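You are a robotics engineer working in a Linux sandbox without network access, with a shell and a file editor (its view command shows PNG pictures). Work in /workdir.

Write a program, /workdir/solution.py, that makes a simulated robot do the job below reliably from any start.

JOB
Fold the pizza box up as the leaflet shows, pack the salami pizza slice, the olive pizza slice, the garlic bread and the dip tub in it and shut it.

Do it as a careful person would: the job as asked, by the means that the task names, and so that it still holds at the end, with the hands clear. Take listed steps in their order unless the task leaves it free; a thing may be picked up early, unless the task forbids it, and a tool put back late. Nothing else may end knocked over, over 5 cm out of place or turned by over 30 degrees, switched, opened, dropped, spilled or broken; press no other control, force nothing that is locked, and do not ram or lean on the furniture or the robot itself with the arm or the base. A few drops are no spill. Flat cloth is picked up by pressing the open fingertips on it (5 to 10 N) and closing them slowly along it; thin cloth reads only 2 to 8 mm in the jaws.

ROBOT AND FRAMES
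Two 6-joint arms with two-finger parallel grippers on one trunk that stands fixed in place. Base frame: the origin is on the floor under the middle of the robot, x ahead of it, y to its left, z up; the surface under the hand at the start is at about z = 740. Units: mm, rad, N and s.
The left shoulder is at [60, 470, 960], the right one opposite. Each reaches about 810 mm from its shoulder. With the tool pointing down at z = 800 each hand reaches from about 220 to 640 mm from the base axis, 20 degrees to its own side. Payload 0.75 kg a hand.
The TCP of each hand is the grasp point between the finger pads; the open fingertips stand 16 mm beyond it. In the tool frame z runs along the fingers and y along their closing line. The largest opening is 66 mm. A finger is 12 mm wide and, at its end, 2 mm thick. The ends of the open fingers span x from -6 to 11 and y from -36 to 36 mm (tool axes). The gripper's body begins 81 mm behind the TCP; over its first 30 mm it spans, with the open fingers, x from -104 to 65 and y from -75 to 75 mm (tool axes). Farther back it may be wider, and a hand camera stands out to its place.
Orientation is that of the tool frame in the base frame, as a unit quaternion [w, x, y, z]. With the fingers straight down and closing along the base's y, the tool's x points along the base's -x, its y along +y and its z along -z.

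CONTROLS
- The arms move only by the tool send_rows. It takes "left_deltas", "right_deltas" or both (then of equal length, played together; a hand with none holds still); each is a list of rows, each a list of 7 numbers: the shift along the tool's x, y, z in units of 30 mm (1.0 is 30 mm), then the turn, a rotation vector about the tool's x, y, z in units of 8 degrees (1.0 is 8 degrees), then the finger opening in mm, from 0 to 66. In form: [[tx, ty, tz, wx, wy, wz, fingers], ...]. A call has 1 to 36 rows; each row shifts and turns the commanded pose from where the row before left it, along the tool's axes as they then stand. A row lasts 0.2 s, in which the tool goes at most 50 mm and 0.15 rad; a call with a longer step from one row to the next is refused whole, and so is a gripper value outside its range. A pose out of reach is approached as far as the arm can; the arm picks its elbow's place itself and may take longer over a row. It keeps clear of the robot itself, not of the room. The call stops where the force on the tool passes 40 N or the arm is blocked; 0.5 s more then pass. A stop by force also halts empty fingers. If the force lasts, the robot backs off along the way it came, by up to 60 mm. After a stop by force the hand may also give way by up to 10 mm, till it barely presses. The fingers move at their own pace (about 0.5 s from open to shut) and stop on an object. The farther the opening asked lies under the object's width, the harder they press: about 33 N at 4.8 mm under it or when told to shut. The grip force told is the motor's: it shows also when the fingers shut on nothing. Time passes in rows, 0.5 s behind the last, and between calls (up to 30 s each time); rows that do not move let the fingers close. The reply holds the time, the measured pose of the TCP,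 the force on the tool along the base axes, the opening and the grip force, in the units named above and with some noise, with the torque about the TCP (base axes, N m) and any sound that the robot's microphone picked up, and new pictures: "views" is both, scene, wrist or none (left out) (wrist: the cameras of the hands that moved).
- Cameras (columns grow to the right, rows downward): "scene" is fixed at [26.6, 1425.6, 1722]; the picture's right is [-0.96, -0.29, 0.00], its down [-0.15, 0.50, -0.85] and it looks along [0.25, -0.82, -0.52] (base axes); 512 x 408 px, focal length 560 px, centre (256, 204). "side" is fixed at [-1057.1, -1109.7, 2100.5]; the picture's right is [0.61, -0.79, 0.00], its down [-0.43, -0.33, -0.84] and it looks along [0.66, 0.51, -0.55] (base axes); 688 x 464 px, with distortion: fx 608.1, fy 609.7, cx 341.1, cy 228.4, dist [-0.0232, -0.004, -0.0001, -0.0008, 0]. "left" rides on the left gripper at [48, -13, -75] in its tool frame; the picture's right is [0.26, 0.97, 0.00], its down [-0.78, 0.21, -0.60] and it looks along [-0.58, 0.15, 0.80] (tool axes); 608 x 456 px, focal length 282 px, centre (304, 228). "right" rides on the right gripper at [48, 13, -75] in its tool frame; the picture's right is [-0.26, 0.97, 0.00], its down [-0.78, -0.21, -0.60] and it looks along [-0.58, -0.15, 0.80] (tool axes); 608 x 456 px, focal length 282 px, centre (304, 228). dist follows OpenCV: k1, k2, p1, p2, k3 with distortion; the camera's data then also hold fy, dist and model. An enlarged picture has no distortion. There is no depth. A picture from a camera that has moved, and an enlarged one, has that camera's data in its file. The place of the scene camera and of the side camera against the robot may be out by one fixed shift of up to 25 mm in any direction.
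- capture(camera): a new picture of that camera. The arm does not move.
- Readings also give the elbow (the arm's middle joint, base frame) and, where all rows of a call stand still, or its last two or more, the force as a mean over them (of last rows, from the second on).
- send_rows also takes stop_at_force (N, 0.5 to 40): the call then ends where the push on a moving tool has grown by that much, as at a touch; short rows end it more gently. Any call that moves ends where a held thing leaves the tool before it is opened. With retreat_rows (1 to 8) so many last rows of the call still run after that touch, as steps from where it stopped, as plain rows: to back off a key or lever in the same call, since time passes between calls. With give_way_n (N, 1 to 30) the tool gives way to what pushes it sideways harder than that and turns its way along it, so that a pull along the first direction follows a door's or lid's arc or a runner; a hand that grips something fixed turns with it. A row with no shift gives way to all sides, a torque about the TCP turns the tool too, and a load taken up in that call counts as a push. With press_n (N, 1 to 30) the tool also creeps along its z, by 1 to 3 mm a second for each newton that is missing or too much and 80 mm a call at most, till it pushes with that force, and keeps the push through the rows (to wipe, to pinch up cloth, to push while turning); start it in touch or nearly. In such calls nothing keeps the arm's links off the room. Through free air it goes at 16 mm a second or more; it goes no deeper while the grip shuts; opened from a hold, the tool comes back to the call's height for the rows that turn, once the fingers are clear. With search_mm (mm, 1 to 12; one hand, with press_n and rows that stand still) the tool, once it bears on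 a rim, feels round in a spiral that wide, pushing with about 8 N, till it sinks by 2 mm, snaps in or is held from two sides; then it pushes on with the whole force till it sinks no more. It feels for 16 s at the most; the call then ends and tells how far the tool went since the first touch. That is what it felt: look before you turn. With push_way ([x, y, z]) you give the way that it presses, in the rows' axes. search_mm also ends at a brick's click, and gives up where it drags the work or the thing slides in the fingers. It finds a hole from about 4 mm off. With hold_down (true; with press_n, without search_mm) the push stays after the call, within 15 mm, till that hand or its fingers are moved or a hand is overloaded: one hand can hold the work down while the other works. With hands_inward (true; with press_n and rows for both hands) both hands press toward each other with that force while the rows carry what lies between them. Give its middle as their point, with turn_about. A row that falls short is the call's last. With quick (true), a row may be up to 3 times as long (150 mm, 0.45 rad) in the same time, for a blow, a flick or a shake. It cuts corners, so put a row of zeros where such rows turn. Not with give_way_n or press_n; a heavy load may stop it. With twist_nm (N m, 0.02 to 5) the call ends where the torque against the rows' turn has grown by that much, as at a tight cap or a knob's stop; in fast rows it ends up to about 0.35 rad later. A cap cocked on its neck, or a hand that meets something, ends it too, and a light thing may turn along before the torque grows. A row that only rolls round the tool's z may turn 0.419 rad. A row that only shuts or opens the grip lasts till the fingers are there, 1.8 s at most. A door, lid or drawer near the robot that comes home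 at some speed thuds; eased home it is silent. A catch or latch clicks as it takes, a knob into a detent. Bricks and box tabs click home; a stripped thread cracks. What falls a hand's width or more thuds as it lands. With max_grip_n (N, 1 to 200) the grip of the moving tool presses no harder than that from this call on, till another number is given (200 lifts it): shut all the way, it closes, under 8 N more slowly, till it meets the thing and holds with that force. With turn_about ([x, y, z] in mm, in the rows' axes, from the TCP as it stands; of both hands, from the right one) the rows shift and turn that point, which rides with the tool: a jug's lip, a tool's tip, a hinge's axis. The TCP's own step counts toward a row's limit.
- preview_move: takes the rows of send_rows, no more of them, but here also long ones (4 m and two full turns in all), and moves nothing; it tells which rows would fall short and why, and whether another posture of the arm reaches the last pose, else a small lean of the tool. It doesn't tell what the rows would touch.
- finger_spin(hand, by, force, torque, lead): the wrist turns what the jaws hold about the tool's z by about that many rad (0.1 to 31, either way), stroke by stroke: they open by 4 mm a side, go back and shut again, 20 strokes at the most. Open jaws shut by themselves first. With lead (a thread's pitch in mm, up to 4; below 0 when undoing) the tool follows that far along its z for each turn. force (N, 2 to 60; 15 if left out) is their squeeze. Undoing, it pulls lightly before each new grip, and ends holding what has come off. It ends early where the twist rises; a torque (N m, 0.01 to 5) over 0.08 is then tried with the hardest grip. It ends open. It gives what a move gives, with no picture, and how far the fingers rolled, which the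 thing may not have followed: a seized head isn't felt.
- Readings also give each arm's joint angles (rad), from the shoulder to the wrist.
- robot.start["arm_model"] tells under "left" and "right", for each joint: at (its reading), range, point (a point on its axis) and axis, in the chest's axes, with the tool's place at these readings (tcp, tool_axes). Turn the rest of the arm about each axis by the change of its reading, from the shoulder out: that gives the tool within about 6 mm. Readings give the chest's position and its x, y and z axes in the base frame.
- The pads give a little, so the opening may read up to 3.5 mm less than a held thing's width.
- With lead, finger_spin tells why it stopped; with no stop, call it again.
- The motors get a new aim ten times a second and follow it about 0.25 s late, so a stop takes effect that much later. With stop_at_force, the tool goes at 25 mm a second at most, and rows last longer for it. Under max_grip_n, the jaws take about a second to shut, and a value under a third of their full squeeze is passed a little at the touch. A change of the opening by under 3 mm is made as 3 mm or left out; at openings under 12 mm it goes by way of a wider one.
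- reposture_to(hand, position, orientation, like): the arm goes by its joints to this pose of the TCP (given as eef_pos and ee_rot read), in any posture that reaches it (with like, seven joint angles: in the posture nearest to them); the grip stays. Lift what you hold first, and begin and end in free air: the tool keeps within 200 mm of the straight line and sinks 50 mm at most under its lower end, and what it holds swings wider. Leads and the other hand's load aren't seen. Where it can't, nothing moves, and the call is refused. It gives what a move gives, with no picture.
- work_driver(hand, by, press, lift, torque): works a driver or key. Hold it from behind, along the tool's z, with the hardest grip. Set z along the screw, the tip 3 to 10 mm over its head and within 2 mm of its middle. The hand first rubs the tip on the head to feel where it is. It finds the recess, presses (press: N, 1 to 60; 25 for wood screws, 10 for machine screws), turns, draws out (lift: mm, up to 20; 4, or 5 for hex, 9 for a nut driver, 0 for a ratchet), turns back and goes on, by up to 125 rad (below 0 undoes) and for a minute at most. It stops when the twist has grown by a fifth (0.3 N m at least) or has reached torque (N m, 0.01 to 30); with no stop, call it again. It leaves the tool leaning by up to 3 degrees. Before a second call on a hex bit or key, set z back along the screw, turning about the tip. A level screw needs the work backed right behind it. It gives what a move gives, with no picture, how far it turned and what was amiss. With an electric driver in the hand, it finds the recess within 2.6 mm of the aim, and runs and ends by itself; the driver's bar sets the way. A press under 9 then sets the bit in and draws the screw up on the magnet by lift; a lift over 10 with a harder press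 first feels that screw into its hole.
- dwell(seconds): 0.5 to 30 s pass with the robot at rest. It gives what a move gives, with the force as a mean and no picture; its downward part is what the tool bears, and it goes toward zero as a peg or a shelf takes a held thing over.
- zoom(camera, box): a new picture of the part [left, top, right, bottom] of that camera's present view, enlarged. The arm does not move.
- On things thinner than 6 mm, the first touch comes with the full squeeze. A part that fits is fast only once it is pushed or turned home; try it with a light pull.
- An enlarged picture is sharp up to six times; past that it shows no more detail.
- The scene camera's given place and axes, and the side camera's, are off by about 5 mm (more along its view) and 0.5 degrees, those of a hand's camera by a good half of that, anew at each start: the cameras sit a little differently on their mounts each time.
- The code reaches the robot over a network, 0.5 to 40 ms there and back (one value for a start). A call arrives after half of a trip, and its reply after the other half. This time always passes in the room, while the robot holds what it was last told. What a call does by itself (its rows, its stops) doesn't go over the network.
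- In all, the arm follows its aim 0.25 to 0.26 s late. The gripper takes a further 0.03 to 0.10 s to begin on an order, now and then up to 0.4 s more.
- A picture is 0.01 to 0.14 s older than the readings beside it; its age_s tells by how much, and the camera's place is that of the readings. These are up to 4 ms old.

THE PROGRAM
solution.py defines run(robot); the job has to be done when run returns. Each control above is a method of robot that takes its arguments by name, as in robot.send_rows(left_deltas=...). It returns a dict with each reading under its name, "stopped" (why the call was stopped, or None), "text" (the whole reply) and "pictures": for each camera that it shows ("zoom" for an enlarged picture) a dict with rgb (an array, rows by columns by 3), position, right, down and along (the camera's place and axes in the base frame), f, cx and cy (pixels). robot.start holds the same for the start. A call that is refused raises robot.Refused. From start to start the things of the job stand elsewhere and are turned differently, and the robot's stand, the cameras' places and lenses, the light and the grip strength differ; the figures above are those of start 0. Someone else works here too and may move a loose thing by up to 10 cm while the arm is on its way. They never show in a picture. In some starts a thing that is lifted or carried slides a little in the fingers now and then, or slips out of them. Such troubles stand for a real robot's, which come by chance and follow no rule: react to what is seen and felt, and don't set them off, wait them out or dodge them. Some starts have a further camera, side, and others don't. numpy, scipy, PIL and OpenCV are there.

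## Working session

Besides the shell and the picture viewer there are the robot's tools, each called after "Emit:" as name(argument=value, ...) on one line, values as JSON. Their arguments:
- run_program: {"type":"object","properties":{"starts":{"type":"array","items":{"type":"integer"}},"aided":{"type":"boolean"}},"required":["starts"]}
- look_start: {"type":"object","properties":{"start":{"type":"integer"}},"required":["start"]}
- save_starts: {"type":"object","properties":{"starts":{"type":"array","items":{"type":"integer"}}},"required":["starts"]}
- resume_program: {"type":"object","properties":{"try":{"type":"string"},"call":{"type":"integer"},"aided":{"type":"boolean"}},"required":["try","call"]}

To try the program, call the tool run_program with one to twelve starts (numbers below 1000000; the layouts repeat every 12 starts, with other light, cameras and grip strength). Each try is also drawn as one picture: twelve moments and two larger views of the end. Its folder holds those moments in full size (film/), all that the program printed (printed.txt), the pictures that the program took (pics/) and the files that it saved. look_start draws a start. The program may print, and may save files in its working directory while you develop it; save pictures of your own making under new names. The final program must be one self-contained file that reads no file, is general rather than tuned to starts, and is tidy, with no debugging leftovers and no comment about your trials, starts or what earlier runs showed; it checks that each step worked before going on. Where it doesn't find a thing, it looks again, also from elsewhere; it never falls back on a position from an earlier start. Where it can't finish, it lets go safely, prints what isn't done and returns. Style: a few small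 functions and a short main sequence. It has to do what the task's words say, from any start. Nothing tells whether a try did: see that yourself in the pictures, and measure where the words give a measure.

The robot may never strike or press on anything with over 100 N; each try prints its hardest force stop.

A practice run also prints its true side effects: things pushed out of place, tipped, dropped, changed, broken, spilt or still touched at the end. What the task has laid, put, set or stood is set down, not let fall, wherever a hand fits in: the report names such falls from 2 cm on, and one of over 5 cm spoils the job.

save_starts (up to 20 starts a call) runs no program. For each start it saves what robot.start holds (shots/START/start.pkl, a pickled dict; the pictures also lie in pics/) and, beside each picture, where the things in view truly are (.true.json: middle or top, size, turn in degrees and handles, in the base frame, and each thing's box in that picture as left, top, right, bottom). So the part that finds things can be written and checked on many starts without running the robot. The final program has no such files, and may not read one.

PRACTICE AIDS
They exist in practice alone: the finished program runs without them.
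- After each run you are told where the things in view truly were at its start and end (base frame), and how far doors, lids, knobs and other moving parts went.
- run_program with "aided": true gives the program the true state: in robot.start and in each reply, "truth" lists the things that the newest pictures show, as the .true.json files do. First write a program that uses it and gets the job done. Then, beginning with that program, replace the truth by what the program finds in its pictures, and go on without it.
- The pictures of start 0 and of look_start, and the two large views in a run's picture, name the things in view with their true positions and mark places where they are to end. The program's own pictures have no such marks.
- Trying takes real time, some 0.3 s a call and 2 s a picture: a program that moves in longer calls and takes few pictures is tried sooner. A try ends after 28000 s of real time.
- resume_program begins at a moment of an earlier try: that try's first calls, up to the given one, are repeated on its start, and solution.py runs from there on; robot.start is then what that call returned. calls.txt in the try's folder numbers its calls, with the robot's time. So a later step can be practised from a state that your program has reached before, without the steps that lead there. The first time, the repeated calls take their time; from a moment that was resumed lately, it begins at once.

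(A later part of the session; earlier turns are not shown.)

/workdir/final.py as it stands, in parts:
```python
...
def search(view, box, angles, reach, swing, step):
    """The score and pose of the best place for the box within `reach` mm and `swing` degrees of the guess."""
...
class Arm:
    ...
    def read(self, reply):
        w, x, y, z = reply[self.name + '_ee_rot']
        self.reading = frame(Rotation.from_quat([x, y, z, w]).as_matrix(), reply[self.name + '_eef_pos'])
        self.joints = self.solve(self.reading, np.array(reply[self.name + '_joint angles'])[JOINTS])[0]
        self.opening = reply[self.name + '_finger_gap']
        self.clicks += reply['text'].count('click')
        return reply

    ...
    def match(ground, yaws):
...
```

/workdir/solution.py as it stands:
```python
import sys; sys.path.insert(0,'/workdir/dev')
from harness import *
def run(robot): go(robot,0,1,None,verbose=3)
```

```bash
cd /workdir; cp final.py solution.py; cut -c1-900 runs/096_start107/log.txt | head -60
```

```text
right cal [ 0.  -0.  -0.   1.3  0.8  0.  -0.   0.   0.6  0.   0.   0.   0.   0.  -0.  -0.   0.   0. ] [ 46.5  12.8 -73.2] (460,-108,175) (463,-104,176)
[e1,-6,1 h109-0] right cal [ 0.  -0.1  0.   1.5  0.7 -2.1 -0.   0.   0.8 -0.  -0.   0.   0.5  0.2  0.   0.2 -0.1 -0. ] [ 46.4  12.8 -73.1] (373,-142,181) (379,-148,180)
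left cal [ 0.  -0.2  0.2  1.5  1.5 -1.5 -0.  -0.  -1.2 -0.   0.  -0.   0.6 -0.5 -0.1 -0.1  0.4  0. ] [ 45.8 -14.5 -73.6] (367,-154,180) (379,-148,180)

== s0 @33 (379,-148,180) 
[fs=-0/0 e0,-0,0 h95-0] 
we <0 g66/0 t-5.4 -18,2.4 o-3.8><0 g66/0 t-5.1 -18,1.9 o-3.9><0 g65/0 t-4.4 -17,1.0 o-4.0><0 g64/0 t-4.2 -16,0.6 o-4.0><0 g64/0 t-4.1 -16,0.5 o-4.1><0 g64/0 t-3.6 -16,-0.1 o-4.2><0 g64/0 t-2.8 -16,-1.1 o-4.2><0 g66/0 t-1.9 -16,-1.3 o-3.5><0 g66/0 t-2.0 -16,-1.1 o-3.5><0 g66/0 t-2.2 -17,-1.1 o-3.6><0 g66/0 t-2.7 -16,-0.9 o-4.0><0 g65/0 t-3.0 -16,-0.6 o-4.0><0 g58/8 t-2.8 -11,-1.5 o-4.4><21 g56/6 t13.9 -10,-0.8 o12.8><6 g53/0 t25.9 -9,-0.3 o22.8>MISS@59 5,4,-20 f6,6,-4 [fs=5/6 e2,1,1 h98-0] 
we s-1 <6 g66/0 t-5.7 -19,3.0 o-3.5><6 g65/0 t-5.4 -18,2.6 o-3.6><6 g65/0 t-4.8 -17,1.4 o-4.1><6 g64/0 t-4.4 -16,0.7 o-4.2><6 g64/0 t-4.3 -16,0.5 o-4.3><6 g64/0 t-4.0 -16,0.4 o-4.1><6 g64/0 t-3.3 -16,-0.4 o-4.2><6 g66/1 t-2.1 -17,-1.2 o-3.6><6 g66/2 t-2.1 -17,-1.2 o-3.6><6 g66/0 t-2.6 -17,-1.1 o-4.0><6 g65/0 t-2.9 -16,-0.7 o-4.0><6 g59/7 t-2.8 -12,-1.0 o-3.9><27 g57/10 t13.6 -11,-0.9 o12.6><42 g56/4 t25.7 -10,-0.3 o23.8>MISS@86 3,4,-18 f-2,-0,-8 [fs=18/19 e2,1,1 h111-0] [e0,-1,1 h236-1] [e-1,-1,0 h105-3] [e-0,0,-0 h111-0] 
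we <19 g66/0 t-0.2 -16,-1.1 o-1.3><19 g66/0 t0.3 -16,-1.0 o-0.7><19 g66/2 t0.8 -16,-1.2 o-0.3><19 g66/1 t1.0 -16,-1.2 o-0.0><19 g60/7 t1.5 -15,-1.1 o0.5><35 g58/5 t12.8 -14,-0.8 o12.2><60 g52/0 t33.0 -11,0.2 o28.6>[fs=29/31 e2,-1,0 h97-0] 
we <31 g66/0 t0.6 -23,-1.0 o-0.3><31 g66/0 t0.9 -23,-1.1 o-0.1><31 g66/0 t1.4 -23,-1.3 o0.3><31 g66/0 t1.6 -23,-1.3 o0.6><31 g63/6 t1.8 -22,-1.0 o0.9><50 g58/7 t13.0 -22,-0.7 o12.3><77 g50/0 t33.0 -19,0.2 o27.2>[fs=39/42 e3,-2,-0 h89-0] [e-0,-1,1 h131-0] [e-0,-0,2 h282-0] [e1,-2,-0 h90-0] 
we <41 g66/0 t0.3 -27,-0.9 o-0.6><41 g66/1 t0.6 -27,-1.0 o-0.3><41 g66/2 t1.1 -27,-1.2 o0.0><41 g66/2 t1.2 -27,-1.2 o0.2><57 g51/6 t1.7 -26,-1.3 o0.2><72 g48/0 t12.8 -26,-1.0 o9.6><93 g44/0 t32.6 -25,0.2 o23.7>[fs=50/52 e2,-1,-0 h88-0] [e0,-1,1 h101-0] [e-0,0,-0 h91-0] 
we <51 g66/0 t0.4 -33,-0.7 o-0.2><51 g66/0 t0.7 -33,-1.2 o-0.4><51 g66/0 t1.2 -33,-1.2 o0.2><51 g66/0 t1.6 -33,-1.2 o0.6><73 g44/6 t2.0 -31,-1.5 o0.0><85 g43/1 t13.0 -31,-0.8 o8.8><105 g39/0 t33.2 -30,0.2 o21.5>[fs=59/60 e2,-2,-0 h89-0] 
ov <60 g20/0 t-0.7 5,23.8 o23.6><140 g3/32 t57.5 -23,19.2 o21.7>[fs=84/83 e2,-3,-0 h74-9] 
ov <83 g20/0 t-0.8 -7,31.5 o31.2><142 g2/33 t57.3 -25,19.4 o21.4>[fs=86/86 e2,-1,0 h66-10] [e-0,-2,0 h97-0] [ns=0/0 e2,-2,0 h109-0] 
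we <0 g66/0 t-5.9 -18,3.1 o-3.7><0 g66/0 t-5.9 -18,3.1 o-3.7><0 g66/0 t-5.9 -18,3.1 o-3.7><0 g66/0 t-5.9 -18,3.0 o-3.8><0 g66/0 t-5.9 -18,3.0 o-3.8><0 g66/0 t-5.5 -18,2.6 o-3.8><0 g66/0 t-4.6 -18,1.4 o-3.9><0 g66/0 t-3.8 -18,0.5 o-3.9><0 g66/0 t-3.2 -18,0.0 o-3.6><0 g66/0 t-2.5 -18,-0.8 o-3.7><0 g66/0 t-2.1 -18,-1.2 o-3.5><0 g66/0 t-1.6 -18,-1.2 o-3.1><0 g66/0 t-1.6 -18,-1.2 o-3.1><0 g66/0 t-2.2 -18,-1.2 o-3.7><0 g66/9 t-2.2 -18,-1.1 o-3.6><0 g57/0 t9.6 -14,-0.7 o8.8><0 g52/0 t21.5 -14,-0.4 o18.8> >>251 ['stopped in row 1 (right hand): the force on the tool passed its limit '] [ns=0/0 e-2,-2,2 h117-1] 
we s-1 <0 g66/0 t-5.9 -17,3.8 o-3.0><0 g66/0 t-5.9 -17,2.9 o-3.9><0 g66/1 t-5.9 -17,2.9 o-3.9><0 g66/1 t-5.9 -17,2.9 o-3.9><0 g66/0 t-5.9 -17,2.9 o-3.9><0 g66/0 t-5.6 -17,2.5 o-3.9><0 g66/0 t-4.8 -18,1.5 o-4.0><0 g66/0 t-4.0 -18,0.6 o-4.0><0 g66/0 t-3.0 -18,-0.3 o-3.7><0 g66/0 t-2.8 -18,-0.6 o-3.7><0 g66/0 t-2.3 -18,-1.2 o-3.8><0 g66/0 t-1.6 -18,-1.3 o-3.1><0 g66/0 t-1.6 -18,-1.3 o-3.1><0 g66/0 t-2.5 -18,-0.9 o-3.8><0 g64/8 t-2.3 -16,-1.3 o-3.9><0 g57/0 t9.6 -14,-0.6 o8.8><0 g54/0 t21.5 -14,-0.3 o19.2>[ns=0/0 e-2,-1,1 h117-1] [e1,1,0 h112-0] [e3,-1,0 h113-0] 
we s0 <0 g66/0 t-5.8 -18,3.1 o-3.6><0 g66/0 t-5.8 -18,2.9 o-3.7><0 g66/0 t-5.8 -18,2.9 o-3.7><0 g66/0 t-5.8 -18,2.9 o-3.8><0 g66/0 t-5.8 -18,2.9 o-3.8><0 g66/0 t-5.2 -18,2.2 o-3.7><0 g66/0 t-4.4 -17,1.4 o-3.7><0 g66/0 t-4.0 -18,0.7 o-3.8><0 g66/0 t-3.0 -18,-0.2 o-3.7><0 g66/0 t-2.4 -18,-1.0 o-3.7><0 g66/0 t-1.8 -18,-1.2 o-3.3><0 g66/0 t-2.3 -18,-1.2 o-3.9><0 g66/8 t-2.3 -18,-1.2 o-3.9><0 g56/0 t9.9 -14,-1.0 o8.6><0 g55/0 t21.9 -14,-0.3 o20.1>[ns=0/0 e-4,-1,2 h112-2] 
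we <-0 g66/0 t-5.7 -24,5.8 o-0.8><-0 g66/0 t-5.7 -24,5.6 o-1.0><-0 g66/1 t-5.9 -24,5.7 o-1.1><-0 g66/0 t-5.8 -24,5.6 o-1.0><-0 g66/1 t-5.8 -24,5.6 o-1.0><-0 g66/1 t-5.3 -24,5.1 o-1.0><-0 g66/1 t-5.0 -24,4.6 o-1.1><-0 g66/2 t-4.2 -24,3.7 o-1.2><-0 g66/1 t-3.3 -24,2.8 o-1.0><-0 g66/1 t-2.8 -24,2.1 o-1.1><-0 g66/0 t-1.9 -24,1.4 o-0.9><-0 g66/1 t-1.3 -24,0.5 o-0.9><-0 g66/1 t-0.8 -24,-0.3 o-1.2><-0 g66/0 t0.3 -24,-1.3 o-1.0><0 g65/0 t0.4 -24,-1.2 o-0.7><0 g65/0 t0.4 -24,-1.2 o-0.7><-0 g65/0 t0.0 -25,-1.1 o-1.1><-0 g60/6 t0.0 -20,-1.2 o-1.2><0 g53/0 t9.9 -19,-1.1 o8.1><0 g53/0 t22.0 -19,-0.2 o19.7> >>341 ['stopped in row 1 (right hand): the force on the tool passed its limit '] [ns=0/0 e-1,-1,1 h112-6] [e1,0,0 h108-0] [e1,-1,0 h109-1] 
we s-1 <0 g66/0 t-5.6 -18,2.9 o-3.5><0 g66/0 t-5.7 -18,2.9 o-3.7><0 g66/0 t-5.7 -18,2.9 o-3.6><0 g66/0 t-5.7 -18,2.8 o-3.7><0 g66/0 t-5.7 -18,2.9 o-3.6><0 g66/0 t-5.4 -18,2.5 o-3.7><0 g66/0 t-4.9 -18,1.6 o-4.0><0 g66/0 t-3.9 -18,0.5 o-4.0><0 g66/0 t-3.3 -18,-0.1 o-3.9><0 g66/0 t-2.5 -18,-0.9 o-3.8><0 g66/0 t-1.9 -18,-1.2 o-3.3><0 g66/0 t-2.4 -18,-1.1 o-3.8><0 g65/6 t-2.3 -17,-1.2 o-3.8><0 g57/0 t9.7 -14,-1.0 o8.6><0 g52/0 t21.7 -14,-0.4 o19.0> >>375 ['stopped in row 1 (right hand): the force on the tool passed its limit '] [ns=-0/0 e-3,0,1 h115-1] 
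we s0 <0 g66/0 t-6.0 -17,3.2 o-3.6><0 g66/1 t-6.0 -17,3.1 o-3.7><0 g66/1 t-6.0 -17,3.1 o-3.7><0 g66/2 t-6.0 -17,3.0 o-3.8><0 g66/1 t-6.0 -17,3.0 o-3.8><0 g66/1 t-5.6 -17,2.6 o-3.8><0 g66/2 t-4.8 -17,1.7 o-3.8><0 g66/1 t-4.0 -17,0.8 o-3.8><0 g66/2 t-3.4 -17,0.1 o-3.9><0 g66/2 t-2.5 -17,-0.9 o-3.8><0 g66/0 t-2.1 -17,-1.0 o-3.5><0 g66/1 t-2.4 -18,-1.1 o-3.9><0 g64/7 t-2.4 -16,-1.2 o-3.9><0 g55/0 t9.3 -12,-1.0 o7.9><0 g55/0 t21.8 -12,-0.1 o20.2> >>398 ['stopped in row 2 (right hand): the force on the tool passed its limit '] [ns=-0/0 e-2,-1,1 h118-1] [e-1,2,0 h111-0] [e3,-1,0 h111-1] 
we <0 g66/0 t-6.1 -18,3.4 o-3.6><0 g66/0 t-6.0 -17,3.3 o-3.6><0 g66/0 t-6.0 -18,3.3 o-3.6><0 g66/0 t-6.0 -18,3.3 o-3.6><0 g66/0 t-6.1 -18,3.3 o-3.7><0 g66/0 t-5.4 -18,2.6 o-3.6><0 g66/0 t-4.9 -18,2.0 o-3.7><0 g66/0 t-3.8 -18,0.6 o-3.8><0 g66/0 t-3.2 -18,-0.1 o-3.8><0 g66/0 t-2.6 -18,-0.9 o-3.9><0 g66/0 t-2.2 -17,-1.4 o-3.9><0 g66/0 t-1.6 -18,-1.4 o-3.2><0 g66/0 t-2.0 -18,-1.4 o-3.7><0 g65/9 t-2.0 -17,-1.5 o-3.8><0 g57/0 t9.4 -14,-1.0 o8.3><0 g53/0 t21.4 -14,-0.1 o19.2> >>433 ['stopped in row 2 (right hand): the force on the tool passed its limit '] [ns=0/0 e-3,-2,2 h116-1] 
we s-1 <-0 g66/0 t-6.1 -18,3.2 o-3.8><-0 g66/0 t-6.1 -18,3.1 o-3.9><-0 g66/0 t-6.1 -18,3.1 o-3.9><-0 g66/0 t-6.1 -18,3.1 o-3.9><-0 g66/0 t-6.1 -18,3.1 o-3.9><-0 g66/0 t-5.6 -18,2.6 o-3.8><-0 g66/0 t-5.0 -18,2.1 o-3.6><-0 g66/0 t-3.9 -18,0.7 o-3.8><-0 g66/0 t-3.3 -18,0.0 o-3.8><-0 g66/0 t-2.7 -18,-0.9 o-4.0><0 g66/0 t-2.3 -18,-1.4 o-4.0><1 g66/0 t-1.5 -18,-1.3 o-3.1><0 g66/0 t-1.9 -18,-1.2 o-3.5><0 g66/0 t-2.3 -18,-1.1 o-3.8><0 g61/8 t-2.5 -13,-1.2 o-3.9><14 g57/7 t9.6 -9,-0.9 o8.5><0 g53/0 t21.5 -9,-0.3 o19.2> >>458 ['stopped in row 1 (right hand): the force on the tool passed its limit '] [ns=1/0 e-2,-0,1 h120-1] [e-0,-0,0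 h112-0] [e1,-0,0 h111-0] 
we s0 <0 g66/0 t-6.2 -18,3.5 o-3.6><0 g66/0 t-6.2 -18,3.2 o-3.9><0 g66/0 t-6.2 -18,3.2 o-3.9><0 g66/0 t-6.2 -18,3.2 o-3.9><0 g66/1 t-6.2 -18,3.2 o-3.9><0 g66/0 t-5.8 -18,2.8 o-4.0><0 g66/0 t-4.9 -18,1.8 o-3.9><0 g66/0 t-4.1 -18,0.8 o-3.9><0 g66/0 t-3.5 -18,0.3 o-3.7><0 g66/0 t-3.0 -18,-0.4 o-3.8><0 g66/0 t-2.3 -18,-1.2 o-3.9><0 g66/0 t-1.6 -18,-1.4 o-3.2><0 g66/0 t-2.0 -18,-1.4 o-3.7><-0 g65/7 t-2.1 -17,-1.3 o-3.8><15 g62/12 t9.4 -15,-1.1 o9.0><0 g53/0 t21.3 -15,-0.6 o18.8> >>493 ['stopped in row 1 (right hand): the force on the tool passed its limit '] [ns=0/0 e-2,-1,1 h119-0] 
we <-0 g66/1 t-6.2 -21,6.4 o-0.8><-0 g66/1 t-6.2 -21,6.3 o-0.9><-0 g66/0 t-6.2 -21,6.4 o-0.8><-0 g66/0 t-6.2 -21,6.3 o-0.9><-0 g66/0 t-6.2 -21,6.4 o-0.8><-0 g66/1 t-5.8 -21,5.4 o-1.2><-0 g66/1 t-5.1 -21,4.6 o-1.2><-0 g66/0 t-4.4 -21,4.1 o-1.0><-0 g66/0 t-3.7 -21,3.2 o-1.0><-0 g66/0 t-2.9 -21,2.2 o-1.2><-0 g66/0 t-2.0 -21,1.3 o-1.0><-0 g66/0 t-1.7 -21,0.8 o-1.2><-0 g66/1 t-0.8 -21,-0.2 o-1.1><-0 g66/0 t-0.0 -21,-1.1 o-1.1><0 g65/0 t0.4 -21,-1.2 o-0.8><-0 g65/0 t0.2 -21,-1.2 o-1.0><-0 g55/5 t0.0 -17,-0.9 o-0.9><0 g52/0 t9.8 -16,-0.8 o8.1><0 g52/0 t22.0 -16,-0.5 o18.9> >>520 ['stopped in row 1 (right hand): the force on the tool passed its limit '] [ns=1/0 e-2,-1,1 h111-2] [e-0,1,0 h111-0] MISS@529 2,1,-3 f4,2,-8 [e2,-1,0 h109-0] 
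we s-1 <-0 g66/0 t-6.1 -17,3.4 o-3.6><-0 g66/0 t-6.0 -17,3.1 o-3.8><-0 g66/0 t-6.0 -17,3.2 o-3.8><-0 g66/0 t-6.0 -17,3.1 o-3.9><-0 g66/0 t-6.0 -18,3.2 o-3.8><-0 g66/0 t-5.6 -18,2.7 o-3.7><-0 g66/0 t-4.8 -18,1.8 o-3.7><-0 g66/0 t-4.2 -18,1.0 o-3.9><-0 g66/0 t-3.5 -18,0.2 o-3.8><-0 g66/0 t-2.8 -18,-0.5 o-3.7><0 g66/0 t-2.3 -18,-1.1 o-3.8><0 g66/0 t-1.6 -18,-1.4 o-3.3><0 g66/0 t-1.7 -18,-1.3 o-3.3><0 g66/0 t-2.1 -18,-1.1 o-3.6><0 g62/8 t-2.4 -15,-1.2 o-3.8><14 g57/9 t9.5 -9,-0.9 o8.4><0 g53/0 t21.7 -9,-0.3 o19.2>[ns=1/0 e-4,-1,2 h117-3] 
we s0 <0 g66/0 t-6.6 -25,8.7 o1.1><-0 g66/1 t-6.6 -25,6.6 o-1.1><-0 g66/1 t-6.7 -25,6.6 o-1.1><-0 g66/0 t-6.7 -25,6.7 o-1.0><-0 g66/1 t-6.9 -25,6.9 o-1.0><-0 g66/0 t-6.5 -25,6.5 o-1.0><-0 g66/1 t-5.5 -25,4.9 o-1.4><-0 g66/1 t-4.9 -25,4.3 o-1.3><-0 g66/1 t-4.2 -26,3.8 o-1.0><-0 g66/1 t-3.5 -26,3.0 o-1.1><-0 g66/0 t-3.0 -25,2.5 o-1.0><-0 g66/1 t-2.1 -25,1.4 o-1.0><-0 g66/1 t-1.6 -25,0.8 o-1.1><-0 g66/1 t-0.6 -25,-0.2 o-0.9><-0 g66/1 t0.1 -25,-1.1 o-0.9><0 g65/0 t0.4 -25,-1.1 o-0.6><0 g65/0 t0.4 -26,-1.1 o-0.6><-0 g65/0 t0.0 -25,-1.2 o-1.2><-0 g56/6 t-0.2 -16,-1.0 o-1.2><0 g53/0 t9.1 -16,-0.9 o7.4><0 g52/0 t21.3 -16,-0.4 o18.7> >>590 ['stopped in row 1 (right hand): the force on the tool passed its limit '] [ns=1/0 e-2,-1,1 h112-6] [e-0,1,0 h110-0] [e2,-1,0 h111-0] 
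we <0 g66/0 t-5.5 -17,2.9 o-3.4><0 g66/0 t-5.5 -17,2.6 o-3.8><0 g66/0 t-5.5 -17,2.6 o-3.8><0 g66/1 t-5.5 -17,2.6 o-3.8><0 g66/0 t-5.6 -17,2.6 o-3.8><0 g66/0 t-5.2 -17,2.2 o-3.8><0 g66/0 t-4.8 -17,1.8 o-3.7><0 g66/0 t-3.7 -17,0.5 o-3.8><0 g66/0 t-3.1 -17,-0.3 o-3.9><0 g66/0 t-2.5 -17,-0.9 o-3.8><0 g66/0 t-1.8 -17,-1.0 o-3.1><0 g66/0 t-2.4 -18,-1.1 o-3.8><0 g65/7 t-2.4 -17,-1.2 o-3.9><15 g60/12 t10.1 -12,-0.9 o9.6><0 g54/0 t22.1 -12,-0.4 o19.7> >>623 ['stopped in row 1 (right hand): the force on the tool passed its limit '] [ns=0/0 e-2,-2,1 h117-2] 
we s-1 <0 g66/0 t-5.8 -17,4.0 o-2.6><0 g66/1 t-5.8 -18,2.9 o-3.7><0 g66/1 t-5.8 -18,2.9 o-3.7><0 g66/1 t-5.8 -18,2.9 o-3.7><0 g66/1 t-5.8 -18,2.9 o-3.7><0 g66/1 t-5.3 -18,2.4 o-3.7><0 g66/1 t-4.6 -17,1.5 o-3.8><0 g66/1 t-4.1 -17,0.9 o-3.8><0 g66/1 t-2.8 -18,-0.3 o-3.6><0 g66/1 t-2.6 -18,-0.7 o-3.7><0 g66/1 t-2.1 -18,-1.2 o-3.7><1 g66/0 t-1.6 -18,-1.4 o-3.2><0 g66/1 t-1.8 -18,-1.2 o-3.3><0 g66/1 t-2.2 -18,-1.3 o-3.9><0 g62/7 t-2.4 -14,-1.3 o-3.9><14 g58/13 t9.8 -11,-1.0 o8.9><0 g53/0 t21.9 -10,-0.2 o19.3> >>648 ['stopped in row 1 (right hand): the force on the tool passed its limit '] [ns=-0/0 e-1,-1,1 h119-0] [e-1,0,1 h113-0] [e2,0,0 h110-1] 
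we s0 MISS@665 2,2,-3 f7,11,-7 <-0 g66/0 t-6.4 -19,6.5 o-0.9><-0 g66/0 t-6.4 -19,6.3 o-1.1><-0 g66/0 t-6.4 -19,6.3 o-1.1><-0 g66/0 t-6.4 -19,6.3 o-1.1><-0 g66/0 t-6.4 -19,6.3 o-1.1><-0 g66/0 t-5.9 -19,5.8 o-1.0><-0 g66/0 t-5.1 -19,4.8 o-1.0><-0 g66/0 t-4.6 -19,4.4 o-0.9><-0 g66/0 t-3.5 -19,2.9 o-1.2><-0 g66/0 t-3.0 -19,2.4 o-1.1><-0 g66/0 t-2.5 -19,1.8 o-1.0><-0 g66/0 t-1.7 -19,0.8 o-1.2><-0 g66/0 t-0.9 -19,-0.3 o-1.3><-0 g66/0 t-0.3 -19,-0.9 o-1.2><0 g65/0 t0.3 -19,-1.2 o-0.8><-0 g65/0 t0.1 -19,-1.3 o-1.2><-0 g58/3 t0.1 -16,-1.2 o-1.1><0 g54/0 t9.5 -15,-0.9 o8.0><0 g54/0 t21.8 -14,-0.3 o19.7> >>687 ['stopped in row 2 (right hand): the force on the tool passed its limit '] [ns=0/0 e-2,-2,1 h112-5] 
we <0 g66/0 t-6.0 -18,3.2 o-3.6><0 g66/0 t-5.9 -18,3.0 o-3.8><0 g66/0 t-6.0 -18,3.0 o-3.8><0 g66/0 t-6.0 -18,2.9 o-3.9><0 g66/0 t-5.9 -18,2.9 o-3.9><0 g66/0 t-5.4 -18,2.3 o-3.9><0 g66/0 t-4.8 -18,1.7 o-3.8><0 g66/0 t-3.8 -18,0.5 o-3.9><0 g66/0 t-3.4 -18,-0.0 o-4.0><0 g66/0 t-2.6 -18,-0.9 o-3.9><0 g66/0 t-2.2 -18,-1.3 o-3.8><1 g66/0 t-1.5 -18,-1.4 o-3.2><1 g66/0 t-1.5 -18,-1.1 o-2.9><0 g66/0 t-2.3 -18,-1.2 o-3.8><0 g62/7 t-2.4 -14,-1.4 o-4.0><14 g58/13 t9.7 -11,-1.0 o8.8><0 g53/0 t21.9 -10,-0.5 o19.2> >>712 ['stopped in row 1 (right hand): the force on the tool passed its limit '] [ns=0/0 e-1,-1,1 h118-0] [e-0,2,0 h111-0] [e2,-0,0 h112-0] 
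we s-1 <0 g66/0 t-5.9 -17,3.9 o-2.9><0 g66/1 t-5.9 -18,3.2 o-3.6><0 g66/0 t-5.9 -18,3.2 o-3.6><0 g66/0 t-6.0 -18,3.3 o-3.6><0 g66/0 t-6.0 -18,3.3 o-3.6><0 g66/0 t-5.4 -18,2.5 o-3.7><0 g66/1 t-4.7 -18,1.7 o-3.6><0 g66/0 t-3.6 -18,0.2 o-4.0><0 g66/0 t-3.2 -18,-0.4 o-4.1><0 g66/0 t-2.6 -18,-0.9 o-3.9><0 g66/0 t-1.8 -18,-1.2 o-3.3><0 g66/0 t-2.3 -18,-1.2 o-3.9><0 g65/8 t-2.3 -17,-1.3 o-3.9><14 g60/13 t9.8 -12,-0.9 o9.3><0 g55/0 t21.9 -12,-0.3 o20.1> >>746 ['stopped in row 2 (right hand): the force on the tool passed its limit '] [ns=0/0 e-3,-0,1 h116-1] 
we s0 <0 g66/0 t-5.8 -17,3.1 o-3.5><0 g66/0 t-6.0 -17,3.0 o-3.8><0 g66/0 t-6.0 -17,3.0 o-3.8><0 g66/0 t-6.0 -17,3.0 o-3.8><0 g66/0 t-5.9 -17,3.0 o-3.8><0 g66/1 t-5.4 -17,2.4 o-3.8><0 g66/1 t-4.8 -17,1.8 o-3.7><0 g66/0 t-4.1 -17,1.0 o-3.7><0 g66/0 t-3.2 -18,-0.4 o-4.0><0 g66/0 t-2.5 -18,-1.1 o-4.0><0 g66/0 t-2.2 -17,-1.1 o-3.6><0 g66/0 t-2.3 -17,-1.4 o-3.9><0 g65/8 t-2.3 -17,-1.3 o-4.0><15 g61/11 t9.6 -14,-1.0 o9.2><0 g52/0 t21.2 -13,-0.2 o18.6>[ns=0/0 e-2,0,1 h117-0] [e-0,1,1 h110-0] [e2,-1,0 h111-0] 
we <0 g66/0 t-5.5 -17,2.8 o-3.5><0 g66/0 t-5.6 -17,2.8 o-3.6><0 g66/0 t-5.6 -17,2.7 o-3.7><0 g66/0 t-5.6 -17,2.7 o-3.7><0 g66/0 t-5.6 -18,2.7 o-3.7><0 g66/0 t-5.3 -17,2.4 o-3.7><0 g66/0 t-4.4 -18,1.2 o-3.8><0 g66/0 t-3.9 -18,0.6 o-3.9><0 g66/0 t-3.0 -18,-0.4 o-3.8><0 g66/0 t-2.4 -18,-1.1 o-3.8><0 g66/0 t-1.9 -18,-1.4 o-3.5><0 g66/0 t-1.6 -18,-1.4 o-3.3><0 g66/0 t-1.6 -18,-1.4 o-3.2><0 g66/0 t-2.4 -18,-1.2 o-3.9><0 g65/8 t-2.3 -18,-1.3 o-3.9><16 g62/12 t9.8 -15,-1.0 o9.6><0 g54/0 t21.8 -15,-0.5 o19.6> >>808 ['stopped in row 2 (right hand): the force on the tool passed its limit '] [ns=0/0 e-1,-0,1 h113-5] 
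we s-1 <0 g66/1 t-5.7 -18,2.9 o-3.7><0 g66/1 t-5.7 -18,2.8 o-3.8><0 g66/1 t-5.7 -18,2.8 o-3.8><0 g66/2 t-5.7 -18,2.7 o-3.9><0 g66/1 t-5.7 -18,2.7 o-3.9><0 g66/1 t-5.3 -18,2.3 o-3.8><0 g66/2 t-4.8 -18,1.8 o-3.7><0 g66/2 t-4.2 -18,1.1 o-3.7><0 g66/2 t-3.1 -18,-0.3 o-3.9><0 g66/1 t-2.6 -18,-1.0 o-4.0><1 g66/1 t-2.3 -18,-1.3 o-3.8><2 g66/0 t-1.4 -18,-1.3 o-2.9><1 g66/0 t-2.2 -18,-1.2 o-3.7><0 g66/9 t-2.2 -18,-1.2 o-3.7><16 g63/12 t9.7 -16,-1.0 o9.6><1 g53/0 t21.4 -16,-0.5 o18.9> >>833 ['stopped in row 2 (right hand): the force on the tool passed its limit '] [ns=0/1 e-3,-2,2 h110-8] [e-1,1,1 h109-0] [e-0,-2,0 h109-0] 
we s0 <0 g66/0 t-6.5 -20,6.7 o-0.8><-0 g66/0 t-6.5 -20,6.4 o-1.1><-0 g66/0 t-6.7 -20,6.6 o-1.1><-0 g66/0 t-6.7 -20,6.5 o-1.2><-0 g66/0 t-6.7 -20,6.5 o-1.2><-0 g66/0 t-5.8 -20,5.6 o-1.1><-0 g66/0 t-5.2 -20,5.1 o-0.9><-0 g66/0 t-4.7 -20,4.5 o-0.9><-0 g66/0 t-3.7 -20,3.2 o-1.1><-0 g66/0 t-3.1 -20,2.5 o-1.1><-0 g66/0 t-2.6 -20,2.0 o-1.0><-0 g66/0 t-1.6 -20,0.8 o-1.1><-0 g66/0 t-1.1 -20,0.2 o-1.0><-0 g66/0 t-0.2 -20,-0.7 o-1.0><-0 g66/0 t0.2 -20,-1.0 o-0.8><1 g65/0 t1.1 -20,-1.0 o0.3><0 g65/0 t0.4 -20,-1.2 o-0.8><-0 g65/0 t0.1 -20,-1.2 o-1.1><-0 g61/6 t0.0 -17,-1.0 o-1.0><1 g54/0 t9.4 -16,-1.0 o7.9><1 g54/0 t21.6 -16,-0.3 o19.4> >>874 ['stopped in row 1 (right hand): the force on the tool passed its limit '] [ns=1/1 e-3,0,1 h113-4] 
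we <1 g66/0 t-5.9 -16,3.2 o-3.6><1 g66/1 t-6.1 -17,3.2 o-3.8><1 g66/2 t-6.1 -17,3.2 o-3.8><1 g66/1 t-6.1 -17,3.2 o-3.8><1 g66/2 t-6.1 -17,3.2 o-3.8><1 g66/1 t-5.6 -17,2.7 o-3.7><1 g66/1 t-4.8 -17,1.7 o-3.8><1 g66/2 t-4.2 -17,1.1 o-3.7><1 g66/2 t-3.7 -17,0.5 o-3.8><1 g66/1 t-2.8 -17,-0.5 o-3.7><1 g66/1 t-2.3 -17,-1.3 o-3.9><2 g65/0 t-1.8 -17,-1.2 o-3.3><2 g65/0 t-1.7 -17,-1.3 o-3.2><1 g66/2 t-2.4 -18,-1.0 o-3.8><1 g63/5 t-2.4 -15,-1.0 o-3.7><16 g60/13 t9.6 -13,-1.2 o8.6><32 g58/9 t21.5 -11,-0.3 o20.8>[ns=13/13 e-3,1,1 h150-0] [e0,1,0 h106-0] [e2,-1,0 h132-1] 
we <13 g66/0 t0.1 -15,-1.3 o-1.2><13 g66/0 t-0.0 -15,-1.1 o-1.1><13 g66/0 t-0.2 -16,-1.1 o-1.3><13 g65/0 t-0.3 -16,-1.2 o-1.5><13 g62/9 t-0.5 -16,-1.4 o-1.9><26 g60/7 t9.4 -14,-1.0 o8.9><51 g54/6 t29.6 -12,0.3 o27.2>[ns=25/25 e-0,-1,1 h112-4] 
we <25 g66/0 t-0.1 -20,-0.0 o-0.2><25 g66/0 t-0.3 -20,-1.1 o-1.4><25 g65/0 t-0.3 -20,-1.2 o-1.5><25 g65/0 t-0.5 -20,-1.3 o-1.8><26 g62/8 t-0.8 -20,-1.2 o-2.1><40 g59/8 t9.0 -19,-0.8 o8.4><70 g50/0 t29.5 -17,0.0 o24.7> >>944 ['stopped in row 2 (right hand): the force on the tool passed its limit '] [ns=35/37 e-2,-2,1 h112-4] [e-1,1,1 h105-0] [e2,-2,0 h111-0] 
we <37 g66/0 t0.3 -23,0.2 o0.5><37 g65/0 t0.1 -23,-1.1 o-1.0><37 g65/0 t0.1 -23,-1.2 o-1.1><37 g65/0 t-0.1 -23,-1.2 o-1.3><51 g49/4 t-0.9 -22,-1.1 o-1.9><64 g47/0 t9.6 -22,-1.1 o6.8><81 g47/0 t29.8 -21,-0.2 o23.2>[ns=44/45 e-2,-1,1 h116-0] 
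we <45 g66/0 t-0.0 -31,-0.9 o-0.9><45 g66/0 t-0.3 -31,-1.2 o-1.5><45 g65/0 t-0.3 -31,-1.2 o-1.5><45 g65/0 t-0.4 -31,-1.1 o-1.5><65 g47/3 t-1.1 -30,-1.3 o-2.2><77 g46/0 t9.6 -30,-1.1 o6.5><98 g42/0 t29.7 -30,-0.0 o20.8>[ns=54/55 e-2,-2,1 h110-4] [e1,1,0 h107-0] [e1,-1,-0 h115-0] 
ov <55 g20/0 t0.2 15,29.6 o29.6><142 g2/33 t56.8 -31,23.6 o25.4>[ns=84/84 e-1,-1,1 h96-11] 
ov <84 g21/0 t-0.1 -8,32.1 o32.0><143 g2/33 t56.6 -26,18.7 o20.4>[ns=86/85 e-1,-1,1 h97-7] 
== s1 @1024 (385,-157,180) ns=85 nfe=-8 nbe=-8 fs=85 fbe=-7 ffe=-6
```

```bash
cd /workdir; sed -n 212,232p runs/096_start107/calls.txt; cat > dev/bites.py <<'E'
"""bites.py RUN...: first-bite attempts per flap"""
import sys,re
for run in sys.argv[1:]:
    s=open(f'/workdir/runs/{run}/log.txt').read(); res={}
    for l in s.split('\n'):
        if not l.startswith('we'): continue
        a=re.findall(r'<(-?\d+) g(\d+)/(-?\d+) t(-?[\d.]+) (-?\d+),',l); m=re.search(r'\[(\w+)=-?\d+/(-?\d+)',l)
        if not a or not m or int(a[0][0])>=6: continue
        res.setdefault(m[1],[]).append('/'.join(x[0] for x in a[1:])+'>'+m[2])
    print(run,' | '.join(k+' '+' '.join(v) for k,v in res.items()))
E
python3 dev/bites.py $(cd runs; ls -d 085* 086*)
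```

```text
212 345.2 s send_rows
213 349.7 s dwell
214 352.7 s send_rows
215 355.1 s send_rows
216 356.2 s send_rows
217 357.1 s send_rows
218 357.2 s capture
219 359.8 s send_rows
220 359.8 s capture
221 362.0 s send_rows
222 362.9 s send_rows
223 363.8 s send_rows
224 365.6 s send_rows
225 367.6 s send_rows
226 369.0 s send_rows
227 371.1 s send_rows
228 371.1 s capture
229 374.2 s send_rows
230 375.4 s send_rows
231 376.1 s send_rows
232 377.8 s send_rows
085_start1 fs 21/35>15 | ns 15/0>0 14/4>4 19/34>14 | wt 11/21>6 | nw 0/0>1 20/14>14 | fw 1/1>1 27/13>13 | lf 21/13>13
085_start2 fs 19/34>14 | ns 17/31>12 | wt 11/22>6 | nw 1/1>1 19/8>8 | fw 1/1>1 24/41>19 | lf 20/5>5 21/53>24
085_start3 fs 21/36>15 | ns 0/0>0 0/0>0 0/0>0 0/0>0 0/0>0 16/8>8 | wt 11/21>6 | nw 0/0>0 20/11>11 | fw 26/12>12 | lf 19/10>10
085_start4 fs 0/0>0 19/34>14 | ns 0/0>0 15/30>12 | wt 11/22>6 | nw 20/13>13 | fw 1/1>1 27/37>16 | lf 16/32>14
085_start5 fs 1/1>1 20/10>10 | ns 1/1>1 15/1>1 17/32>13 | wt 11/1>1 1/1>1 1/1>1 11/21>6 | nw 0/0>1 18/4>4 24/36>16 | fw 25/14>14 | lf 18/9>10
085_start6 fs 0/0>0 0/0>0 0/0>1 21/36>15 | ns 0/0>0 16/31>12 | wt 11/22>6 | nw 1/1>1 20/37>14 | fw 27/14>14 | lf 20/34>14
086_start10 fs 0/0>0 20/33>14 | ns 0/0>0 16/32>12 | wt 11/1>1 11/22>6 | nw 20/38>14 | fw 26/16>16 | lf 20/37>14
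086_start11 fs 21/5>5 7/7>7 | ns 0/0>0 0/0>0 0>0 0>0 0/0>0 1/1>1 15/29>11 | wt 11/21>6 | nw 20/6>6 | fw 1/1>1 25/13>13 | lf 14/4>4 22/12>12
086_start12 fs 21/9>9 | ns 16/3>3 18/33>14 | wt 12/22>7 | nw 20/10>10 | fw 26/14>14 | lf 18/31>12
086_start18 fs 21/35>15 | ns 0/0>0 14/0>0 15/30>12 | wt 11/21>6 | nw 0/0>0 20/13>13 | fw 24/39>18 | lf 20/33>13
086_start20 fs 21/6>6 | ns 0/0>0 15/0>0 15/4>4 20/34>14 | wt 11/22>6 | nw 0/0>0 0/0>0 0/0>0 0/0>0 0/0>0 0/0>0 0/0>1 20/9>9 | fw 1/1>1 1/1>1 1/1>2 1/1>1 1/1>1 24/9>9 | lf 19/8>9
086_start21 fs 1/1>1 1/1>1 1/1>1 0/0>0 0/0>0 0/0>0 0/0>1 1/1>1 1/1>1 17/3>3 5/5>5 22/36>15 | ns 0/0>0 16/30>12 | wt 11/21>6 | nw 0/0>1 19/12>12 | fw 7/7>7 | lf 19/35>15
086_start23 fs 0/0>0 0/0>0 0/0>0 21/35>15 | ns 0/0>0 14/0>0 16/31>12 | wt 12/22>7 | nw 0/0>0 20/30>13 | fw 26/42>19 | lf 20/20>12
086_start7 fs 0/0>0 0/0>1 18/2>2 2/2>2 19/4>4 4/4>4 20/4>4 24/39>17 | ns 16/0>0 0/0>1 0/0>1 14/0>1 16/31>12 | wt 11/21>6 | nw 0/0>1 20/36>14 | fw 1/1>1 24/13>13 | lf 19/11>11
086_start8 fs 0/0>0 21/10>10 | ns 0/0>0 16/7>7 | wt 11/21>6 | nw 20/38>14 | fw 26/26>15 | lf 19/35>13
086_start9 fs 0/0>0 0/0>0 0/0>0 0/0>0 0/0>0 0/0>0 0/0>0 1/1>1 1/1>1 1/1>1 18/8>8 | ns 16/31>12 | wt 1/1>1 11/22>6 | nw 19/36>13 | fw 1/1>1 23/39>18 | lf 19/35>14
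```

```bash
cd /workdir; cat > dev/bites2.py <<'E'
"""bites2.py RUN...: first-bite attempts in detail"""
import sys,re
for run in sys.argv[1:]:
    s=open(f'/workdir/runs/{run}/log.txt').read(); print('##',run); last=''
    for l in s.split('\n'):
        a=re.findall(r'<(-?\d+) g(\d+)/(-?\d+) t(-?[\d.]+) (-?\d+),(-?[\d.]+) o(-?[\d.]+)>',l); m=re.search(r'\[(\w+)=-?\d+/(-?\d+)',l)
        if l.startswith('we') and a and m and int(a[0][0])<6:
            print(m[1],(re.match(r'we s(-?\d)',l) or '  1')[1].rjust(2) if ' s' in l[:5] else ' 1','e',last.ljust(3),' | '.join(f'{x[0]} g{x[1]}/{x[2]} t{x[3]} {x[4]} o{x[6]}' if i==0 else f'{x[0]} g{x[1]}/{x[2]} {x[4]}' for i,x in enumerate(a[-3:])),'>',m[2],'STOP'*('stopped' in l))
        e=re.findall(r'e(-?\d+),-?\d+,-?\d+ h',l)
        if e: last=e[-1]
E
python3 dev/bites2.py 086_start9 086_start21 086_start20 086_start7 085_start3 086_start23
```

```text
## 086_start9
fs  1 e -0  0 g54/2 t-3.1 -2 o-2.2 | 0 g52/0 -2 | 0 g52/0 -2 > 0 STOP
fs -1 e 0   0 g55/1 t-3.2 -3 o-2.1 | 0 g53/0 -2 | 0 g53/0 -2 > 0 
fs  0 e -0  0 g56/2 t-2.9 -2 o-2.2 | 0 g54/0 -2 | 0 g54/0 -1 > 0 STOP
fs  1 e 0   0 g56/5 t-2.8 -8 o-2.1 | 0 g53/0 -7 | 0 g53/0 -7 > 0 
fs -1 e -0  0 g55/3 t-2.7 -7 o-2.1 | 0 g52/0 -6 | 0 g52/0 -6 > 0 STOP
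fs  0 e 0   0 g56/1 t-3.3 -2 o-2.3 | 0 g54/0 -2 | 0 g54/0 -2 > 0 STOP
fs  1 e -0  0 g56/4 t-2.7 -8 o-2.0 | 0 g54/0 -7 | 0 g54/0 -7 > 0 
fs -1 e 0   0 g55/2 t-2.9 -6 o-2.3 | 1 g52/0 -5 | 1 g52/0 -5 > 1 STOP
fs  0 e -0  1 g55/3 t-3.1 -1 o-2.0 | 1 g53/0 -1 | 1 g53/0 -1 > 1 
fs  1 e 0   1 g54/1 t-3.1 -1 o-2.3 | 1 g54/0 -1 | 1 g54/0 -1 > 1 
fs -1 e -0  1 g59/6 t-2.5 -11 o-2.2 | 18 g58/11 -11 | 8 g53/0 -9 > 8 
ns  1 e -0  0 g61/6 t-2.8 -14 o-3.1 | 16 g57/12 -10 | 31 g56/8 -10 > 12 
wt  1 e -1  1 g58/4 t-2.7 -2 o-2.6 | 1 g55/0 -2 | 1 g55/0 -2 > 1 
wt -1 e -1  1 g61/7 t-2.4 -8 o-2.7 | 11 g59/7 -8 | 22 g58/3 -7 > 6 
nw  1 e 0   0 g62/5 t-2.8 -22 o-3.3 | 19 g60/12 -21 | 36 g53/9 -16 > 13 
fw  1 e -0  1 g47/4 t1.8 -22 o1.7 | 1 g47/0 -21 | 1 g46/0 -21 > 1 
fw  1 e 1   1 g54/6 t-2.7 -14 o-2.2 | 23 g52/12 -12 | 39 g50/8 -11 > 18 
lf  1 e -1  0 g58/6 t-2.9 -18 o-2.9 | 19 g57/12 -18 | 35 g50/8 -12 > 14 
## 086_start21
fs  1 e 1   0 g56/1 t-2.9 -7 o-3.5 | 1 g53/0 -7 | 1 g52/0 -7 > 1 
fs -1 e 1   1 g56/2 t-2.7 -7 o-3.3 | 1 g52/0 -6 | 1 g52/0 -6 > 1 STOP
fs  0 e -2  1 g55/0 t-3.3 -4 o-3.4 | 1 g52/0 -3 | 1 g52/0 -3 > 1 
fs  1 e 2   0 g55/1 t-3.0 -5 o-3.4 | 0 g52/0 -4 | 0 g52/0 -4 > 0 
fs -1 e -2  0 g54/1 t-2.9 -2 o-3.5 | 0 g52/0 -2 | 0 g52/0 -1 > 0 
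fs  0 e 2   0 g56/3 t-2.7 -8 o-3.3 | 0 g53/0 -7 | 0 g52/0 -7 > 0 
fs  1 e -1  0 g56/1 t-2.8 -6 o-3.6 | 0 g53/0 -6 | 0 g52/0 -6 > 1 
fs -1 e 1   1 g55/2 t-2.8 -6 o-3.3 | 1 g52/0 -5 | 1 g51/0 -5 > 1 
fs  0 e -1  1 g55/2 t-2.8 -5 o-3.4 | 1 g52/0 -5 | 1 g51/0 -5 > 1 
fs  1 e 1   1 g60/7 t-2.4 -12 o-3.5 | 17 g59/11 -12 | 3 g52/0 -10 > 3 
fs -1 e -1  3 g55/2 t-2.7 -6 o-3.1 | 5 g52/0 -5 | 5 g51/0 -5 > 5 
fs  0 e 1   5 g58/8 t-2.5 -10 o-3.4 | 22 g57/6 -10 | 36 g56/3 -10 > 15 
ns  1 e 2   1 g57/6 t-2.9 -10 o-4.2 | 0 g52/0 -8 | 0 g52/0 -8 > 0 STOP
ns -1 e -2  0 g64/8 t-2.6 -16 o-4.0 | 16 g59/10 -12 | 30 g58/7 -12 > 12 
wt  1 e 0   1 g61/8 t-2.6 -8 o-3.4 | 11 g59/6 -7 | 21 g58/3 -7 > 6 
nw  1 e 2   -0 g58/8 t-0.3 -23 o-1.6 | 0 g49/0 -22 | 0 g44/0 -22 > 1 
nw -1 e -0  0 g64/8 t-2.5 -24 o-4.3 | 19 g62/12 -23 | 12 g47/0 -14 > 12 
fw  1 e -0  1 g61/7 t-2.4 -21 o-3.6 | 7 g49/0 -11 | 7 g44/0 -11 > 7 
lf  1 e -1  1 g57/7 t-2.6 -18 o-4.4 | 19 g56/11 -17 | 35 g51/9 -14 > 15 
## 086_start20
fs  1 e 0   0 g63/7 t-2.5 -16 o-3.7 | 21 g62/13 -16 | 6 g52/0 -13 > 6 STOP
ns  1 e 1   0 g65/7 t-2.4 -17 o-3.6 | 0 g55/0 -14 | 0 g55/0 -14 > 0 STOP
ns -1 e 0   0 g66/7 t-2.3 -18 o-3.7 | 15 g61/15 -14 | 0 g55/0 -13 > 0 
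ns  0 e 1   0 g63/7 t-2.5 -15 o-3.8 | 15 g59/14 -11 | 4 g52/0 -11 > 4 
ns  1 e 0   4 g65/7 t-2.4 -18 o-3.7 | 20 g61/13 -14 | 34 g57/7 -11 > 14 
wt  1 e -0  1 g61/8 t-2.6 -7 o-3.6 | 11 g59/6 -7 | 22 g58/3 -7 > 6 
nw  1 e 0   0 g66/8 t-2.4 -25 o-3.7 | 0 g55/0 -25 | 0 g46/0 -24 > 0 
nw -1 e -1  0 g49/6 t-3.2 -9 o-3.9 | 0 g46/0 -8 | 0 g45/0 -8 > 0 
nw  0 e 1   0 g65/7 t-2.4 -25 o-3.8 | 0 g56/0 -24 | 0 g46/0 -24 > 0 
nw  1 e 1   0 g66/8 t-2.3 -26 o-3.8 | 0 g56/0 -25 | 0 g47/0 -25 > 0 STOP
nw -1 e 1   0 g66/8 t-2.4 -25 o-3.7 | 0 g56/0 -24 | 0 g47/0 -23 > 0 STOP
nw  0 e 1   0 g66/8 t-2.4 -25 o-3.7 | 0 g56/0 -24 | 0 g46/0 -23 > 0 
nw  1 e 0   0 g65/8 t-2.3 -26 o-3.7 | 0 g55/0 -24 | 0 g46/0 -24 > 1 
nw -1 e 0   0 g64/7 t-2.4 -23 o-3.6 | 20 g62/15 -23 | 9 g45/0 -13 > 9 
fw  1 e 0   1 g49/3 t1.8 -23 o0.2 | 1 g46/0 -23 | 1 g46/0 -22 > 1 
fw  1 e 1   1 g48/3 t1.8 -24 o0.3 | 1 g46/0 -23 | 1 g45/0 -23 > 1 
fw  1 e 0   1 g47/2 t1.5 -25 o-0.1 | 1 g46/0 -25 | 1 g44/0 -24 > 2 STOP
fw  1 e -0  1 g48/3 t1.5 -22 o0.1 | 1 g46/0 -22 | 1 g46/0 -21 > 1 STOP
fw  1 e 0   1 g47/3 t1.6 -24 o-0.0 | 1 g45/0 -24 | 1 g44/0 -22 > 1 STOP
fw  1 e 1   1 g57/7 t-2.8 -18 o-3.7 | 24 g54/12 -16 | 9 g45/0 -10 > 9 
lf  1 e 0   0 g59/5 t-2.6 -20 o-3.9 | 19 g58/15 -19 | 8 g47/0 -13 > 9 
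## 086_start7
fs  1 e 0   0 g56/3 t-2.7 -9 o-3.2 | 0 g53/0 -8 | 0 g53/0 -8 > 0 
fs -1 e 1   0 g56/5 t-2.7 -9 o-3.3 | 0 g53/0 -8 | 0 g52/0 -8 > 1 
fs  0 e 1   1 g58/6 t-2.6 -11 o-3.3 | 18 g57/6 -10 | 2 g53/0 -10 > 2 STOP
fs  1 e 1   2 g55/4 t-2.8 -7 o-3.3 | 2 g53/0 -7 | 2 g52/0 -7 > 2 
fs -1 e 0   3 g56/6 t-2.6 -9 o-3.2 | 19 g55/2 -9 | 4 g52/0 -8 > 4 STOP
fs  0 e 0   4 g56/2 t-2.8 -6 o-3.5 | 4 g54/0 -5 | 4 g53/0 -5 > 4 STOP
fs  1 e 1   4 g55/5 t-2.8 -8 o-3.1 | 20 g54/3 -8 | 4 g51/0 -8 > 4 STOP
fs -1 e 1   4 g59/7 t-2.5 -13 o-3.2 | 24 g58/10 -12 | 39 g56/4 -12 > 17 
ns  1 e 0   0 g66/9 t-2.4 -17 o-3.5 | 16 g63/12 -15 | 0 g53/0 -15 > 0 
ns -1 e -1  -0 g56/7 t-0.3 -16 o-0.9 | 0 g52/0 -15 | 0 g52/0 -15 > 1 STOP
ns  0 e 0   -0 g55/4 t-0.3 -12 o-0.8 | 0 g52/0 -12 | 0 g52/0 -12 > 1 STOP
ns  1 e 0   0 g60/8 t-2.7 -11 o-3.3 | 14 g56/4 -8 | 0 g53/0 -7 > 1 
ns -1 e -0  0 g65/7 t-2.6 -17 o-3.4 | 16 g62/14 -15 | 31 g57/8 -11 > 12 
wt  1 e -0  1 g60/6 t-2.5 -7 o-3.3 | 11 g59/4 -6 | 21 g58/0 -6 > 6 
nw  1 e -0  0 g65/8 t-2.4 -26 o-3.6 | 0 g56/0 -25 | 0 g46/0 -24 > 1 
nw -1 e 1   1 g65/8 t-2.5 -26 o-3.6 | 20 g64/12 -25 | 36 g52/5 -14 > 14 
fw  1 e 0   1 g48/3 t2.1 -21 o0.9 | 1 g47/0 -20 | 1 g46/0 -20 > 1 
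fw  1 e 1   1 g55/5 t-2.7 -16 o-3.4 | 24 g53/12 -16 | 13 g44/0 -8 > 13 
lf  1 e -2  0 g60/6 t-2.7 -21 o-3.4 | 19 g58/12 -20 | 11 g48/0 -13 > 11 
## 085_start3
fs  1 e 1   0 g60/9 t-2.5 -12 o-3.3 | 21 g58/9 -11 | 36 g57/5 -11 > 15 
ns  1 e 1   -0 g56/2 t-0.3 -15 o-1.0 | 0 g53/0 -15 | 0 g53/0 -14 > 0 STOP
ns  1 e -2  -0 g58/6 t-0.1 -18 o-0.9 | 0 g53/0 -17 | 0 g53/0 -17 > 0 
ns  1 e -1  -0 g56/4 t-0.3 -11 o-1.2 | 0 g53/0 -11 | 0 g52/0 -11 > 0 
ns  1 e 1   -0 g64/8 t-0.1 -19 o-1.1 | 0 g56/0 -19 | 0 g51/0 -18 > 0 
ns  1 e -1  -0 g55/2 t-0.3 -10 o-1.1 | 0 g52/0 -11 | 0 g51/0 -10 > 0 
ns  1 e 0   0 g65/8 t-2.5 -18 o-3.9 | 16 g62/11 -15 | 8 g53/0 -10 > 8 
wt  1 e -0  0 g60/7 t-2.4 -8 o-3.3 | 11 g60/4 -7 | 21 g58/1 -6 > 6 
nw  1 e 1   0 g50/6 t-3.4 -10 o-3.9 | 0 g46/0 -9 | 0 g45/0 -8 > 0 
nw  1 e 0   0 g65/8 t-2.5 -26 o-3.8 | 20 g64/12 -25 | 11 g47/0 -17 > 11 
fw  1 e 0   1 g60/8 t-2.5 -19 o-3.4 | 26 g58/13 -19 | 12 g46/0 -11 > 12 
lf  1 e -2  0 g62/8 t-2.6 -23 o-4.1 | 19 g61/13 -22 | 10 g45/0 -11 > 10 
## 086_start23
fs  1 e 0   0 g55/4 t-2.8 -6 o-3.1 | 0 g52/0 -5 | 0 g51/0 -5 > 0 
fs -1 e 1   0 g55/4 t-2.8 -4 o-3.1 | 0 g53/0 -4 | 0 g52/0 -3 > 0 
fs  0 e 0   0 g57/4 t-2.7 -9 o-3.4 | 0 g53/0 -9 | 0 g52/0 -9 > 0 
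fs  1 e 1   0 g58/7 t-2.6 -11 o-3.1 | 21 g57/6 -10 | 35 g56/2 -11 > 15 
ns  1 e 0   -0 g61/7 t-0.2 -16 o-0.3 | 0 g53/0 -16 | 0 g53/0 -16 > 0 STOP
ns -1 e 0   0 g57/8 t-2.8 -9 o-3.2 | 14 g56/4 -7 | 0 g53/0 -7 > 0 STOP
ns  0 e 1   0 g66/8 t-2.4 -17 o-3.3 | 16 g62/11 -14 | 31 g58/9 -12 > 12 
wt  1 e 0   1 g61/7 t-2.5 -9 o-3.1 | 12 g60/9 -8 | 22 g58/5 -8 > 7 
nw  1 e 0   -0 g58/8 t-0.2 -20 o-0.3 | 0 g50/0 -19 | 0 g45/0 -19 > 0 
nw -1 e -0  0 g66/8 t-2.5 -25 o-3.2 | 20 g64/13 -25 | 30 g53/0 -16 > 13 
fw  1 e 1   1 g55/8 t-2.7 -16 o-3.3 | 26 g53/12 -15 | 42 g51/9 -14 > 19 
lf  1 e -0  0 g63/8 t-2.4 -23 o-3.4 | 20 g62/13 -23 | 20 g48/0 -11 > 12 
```

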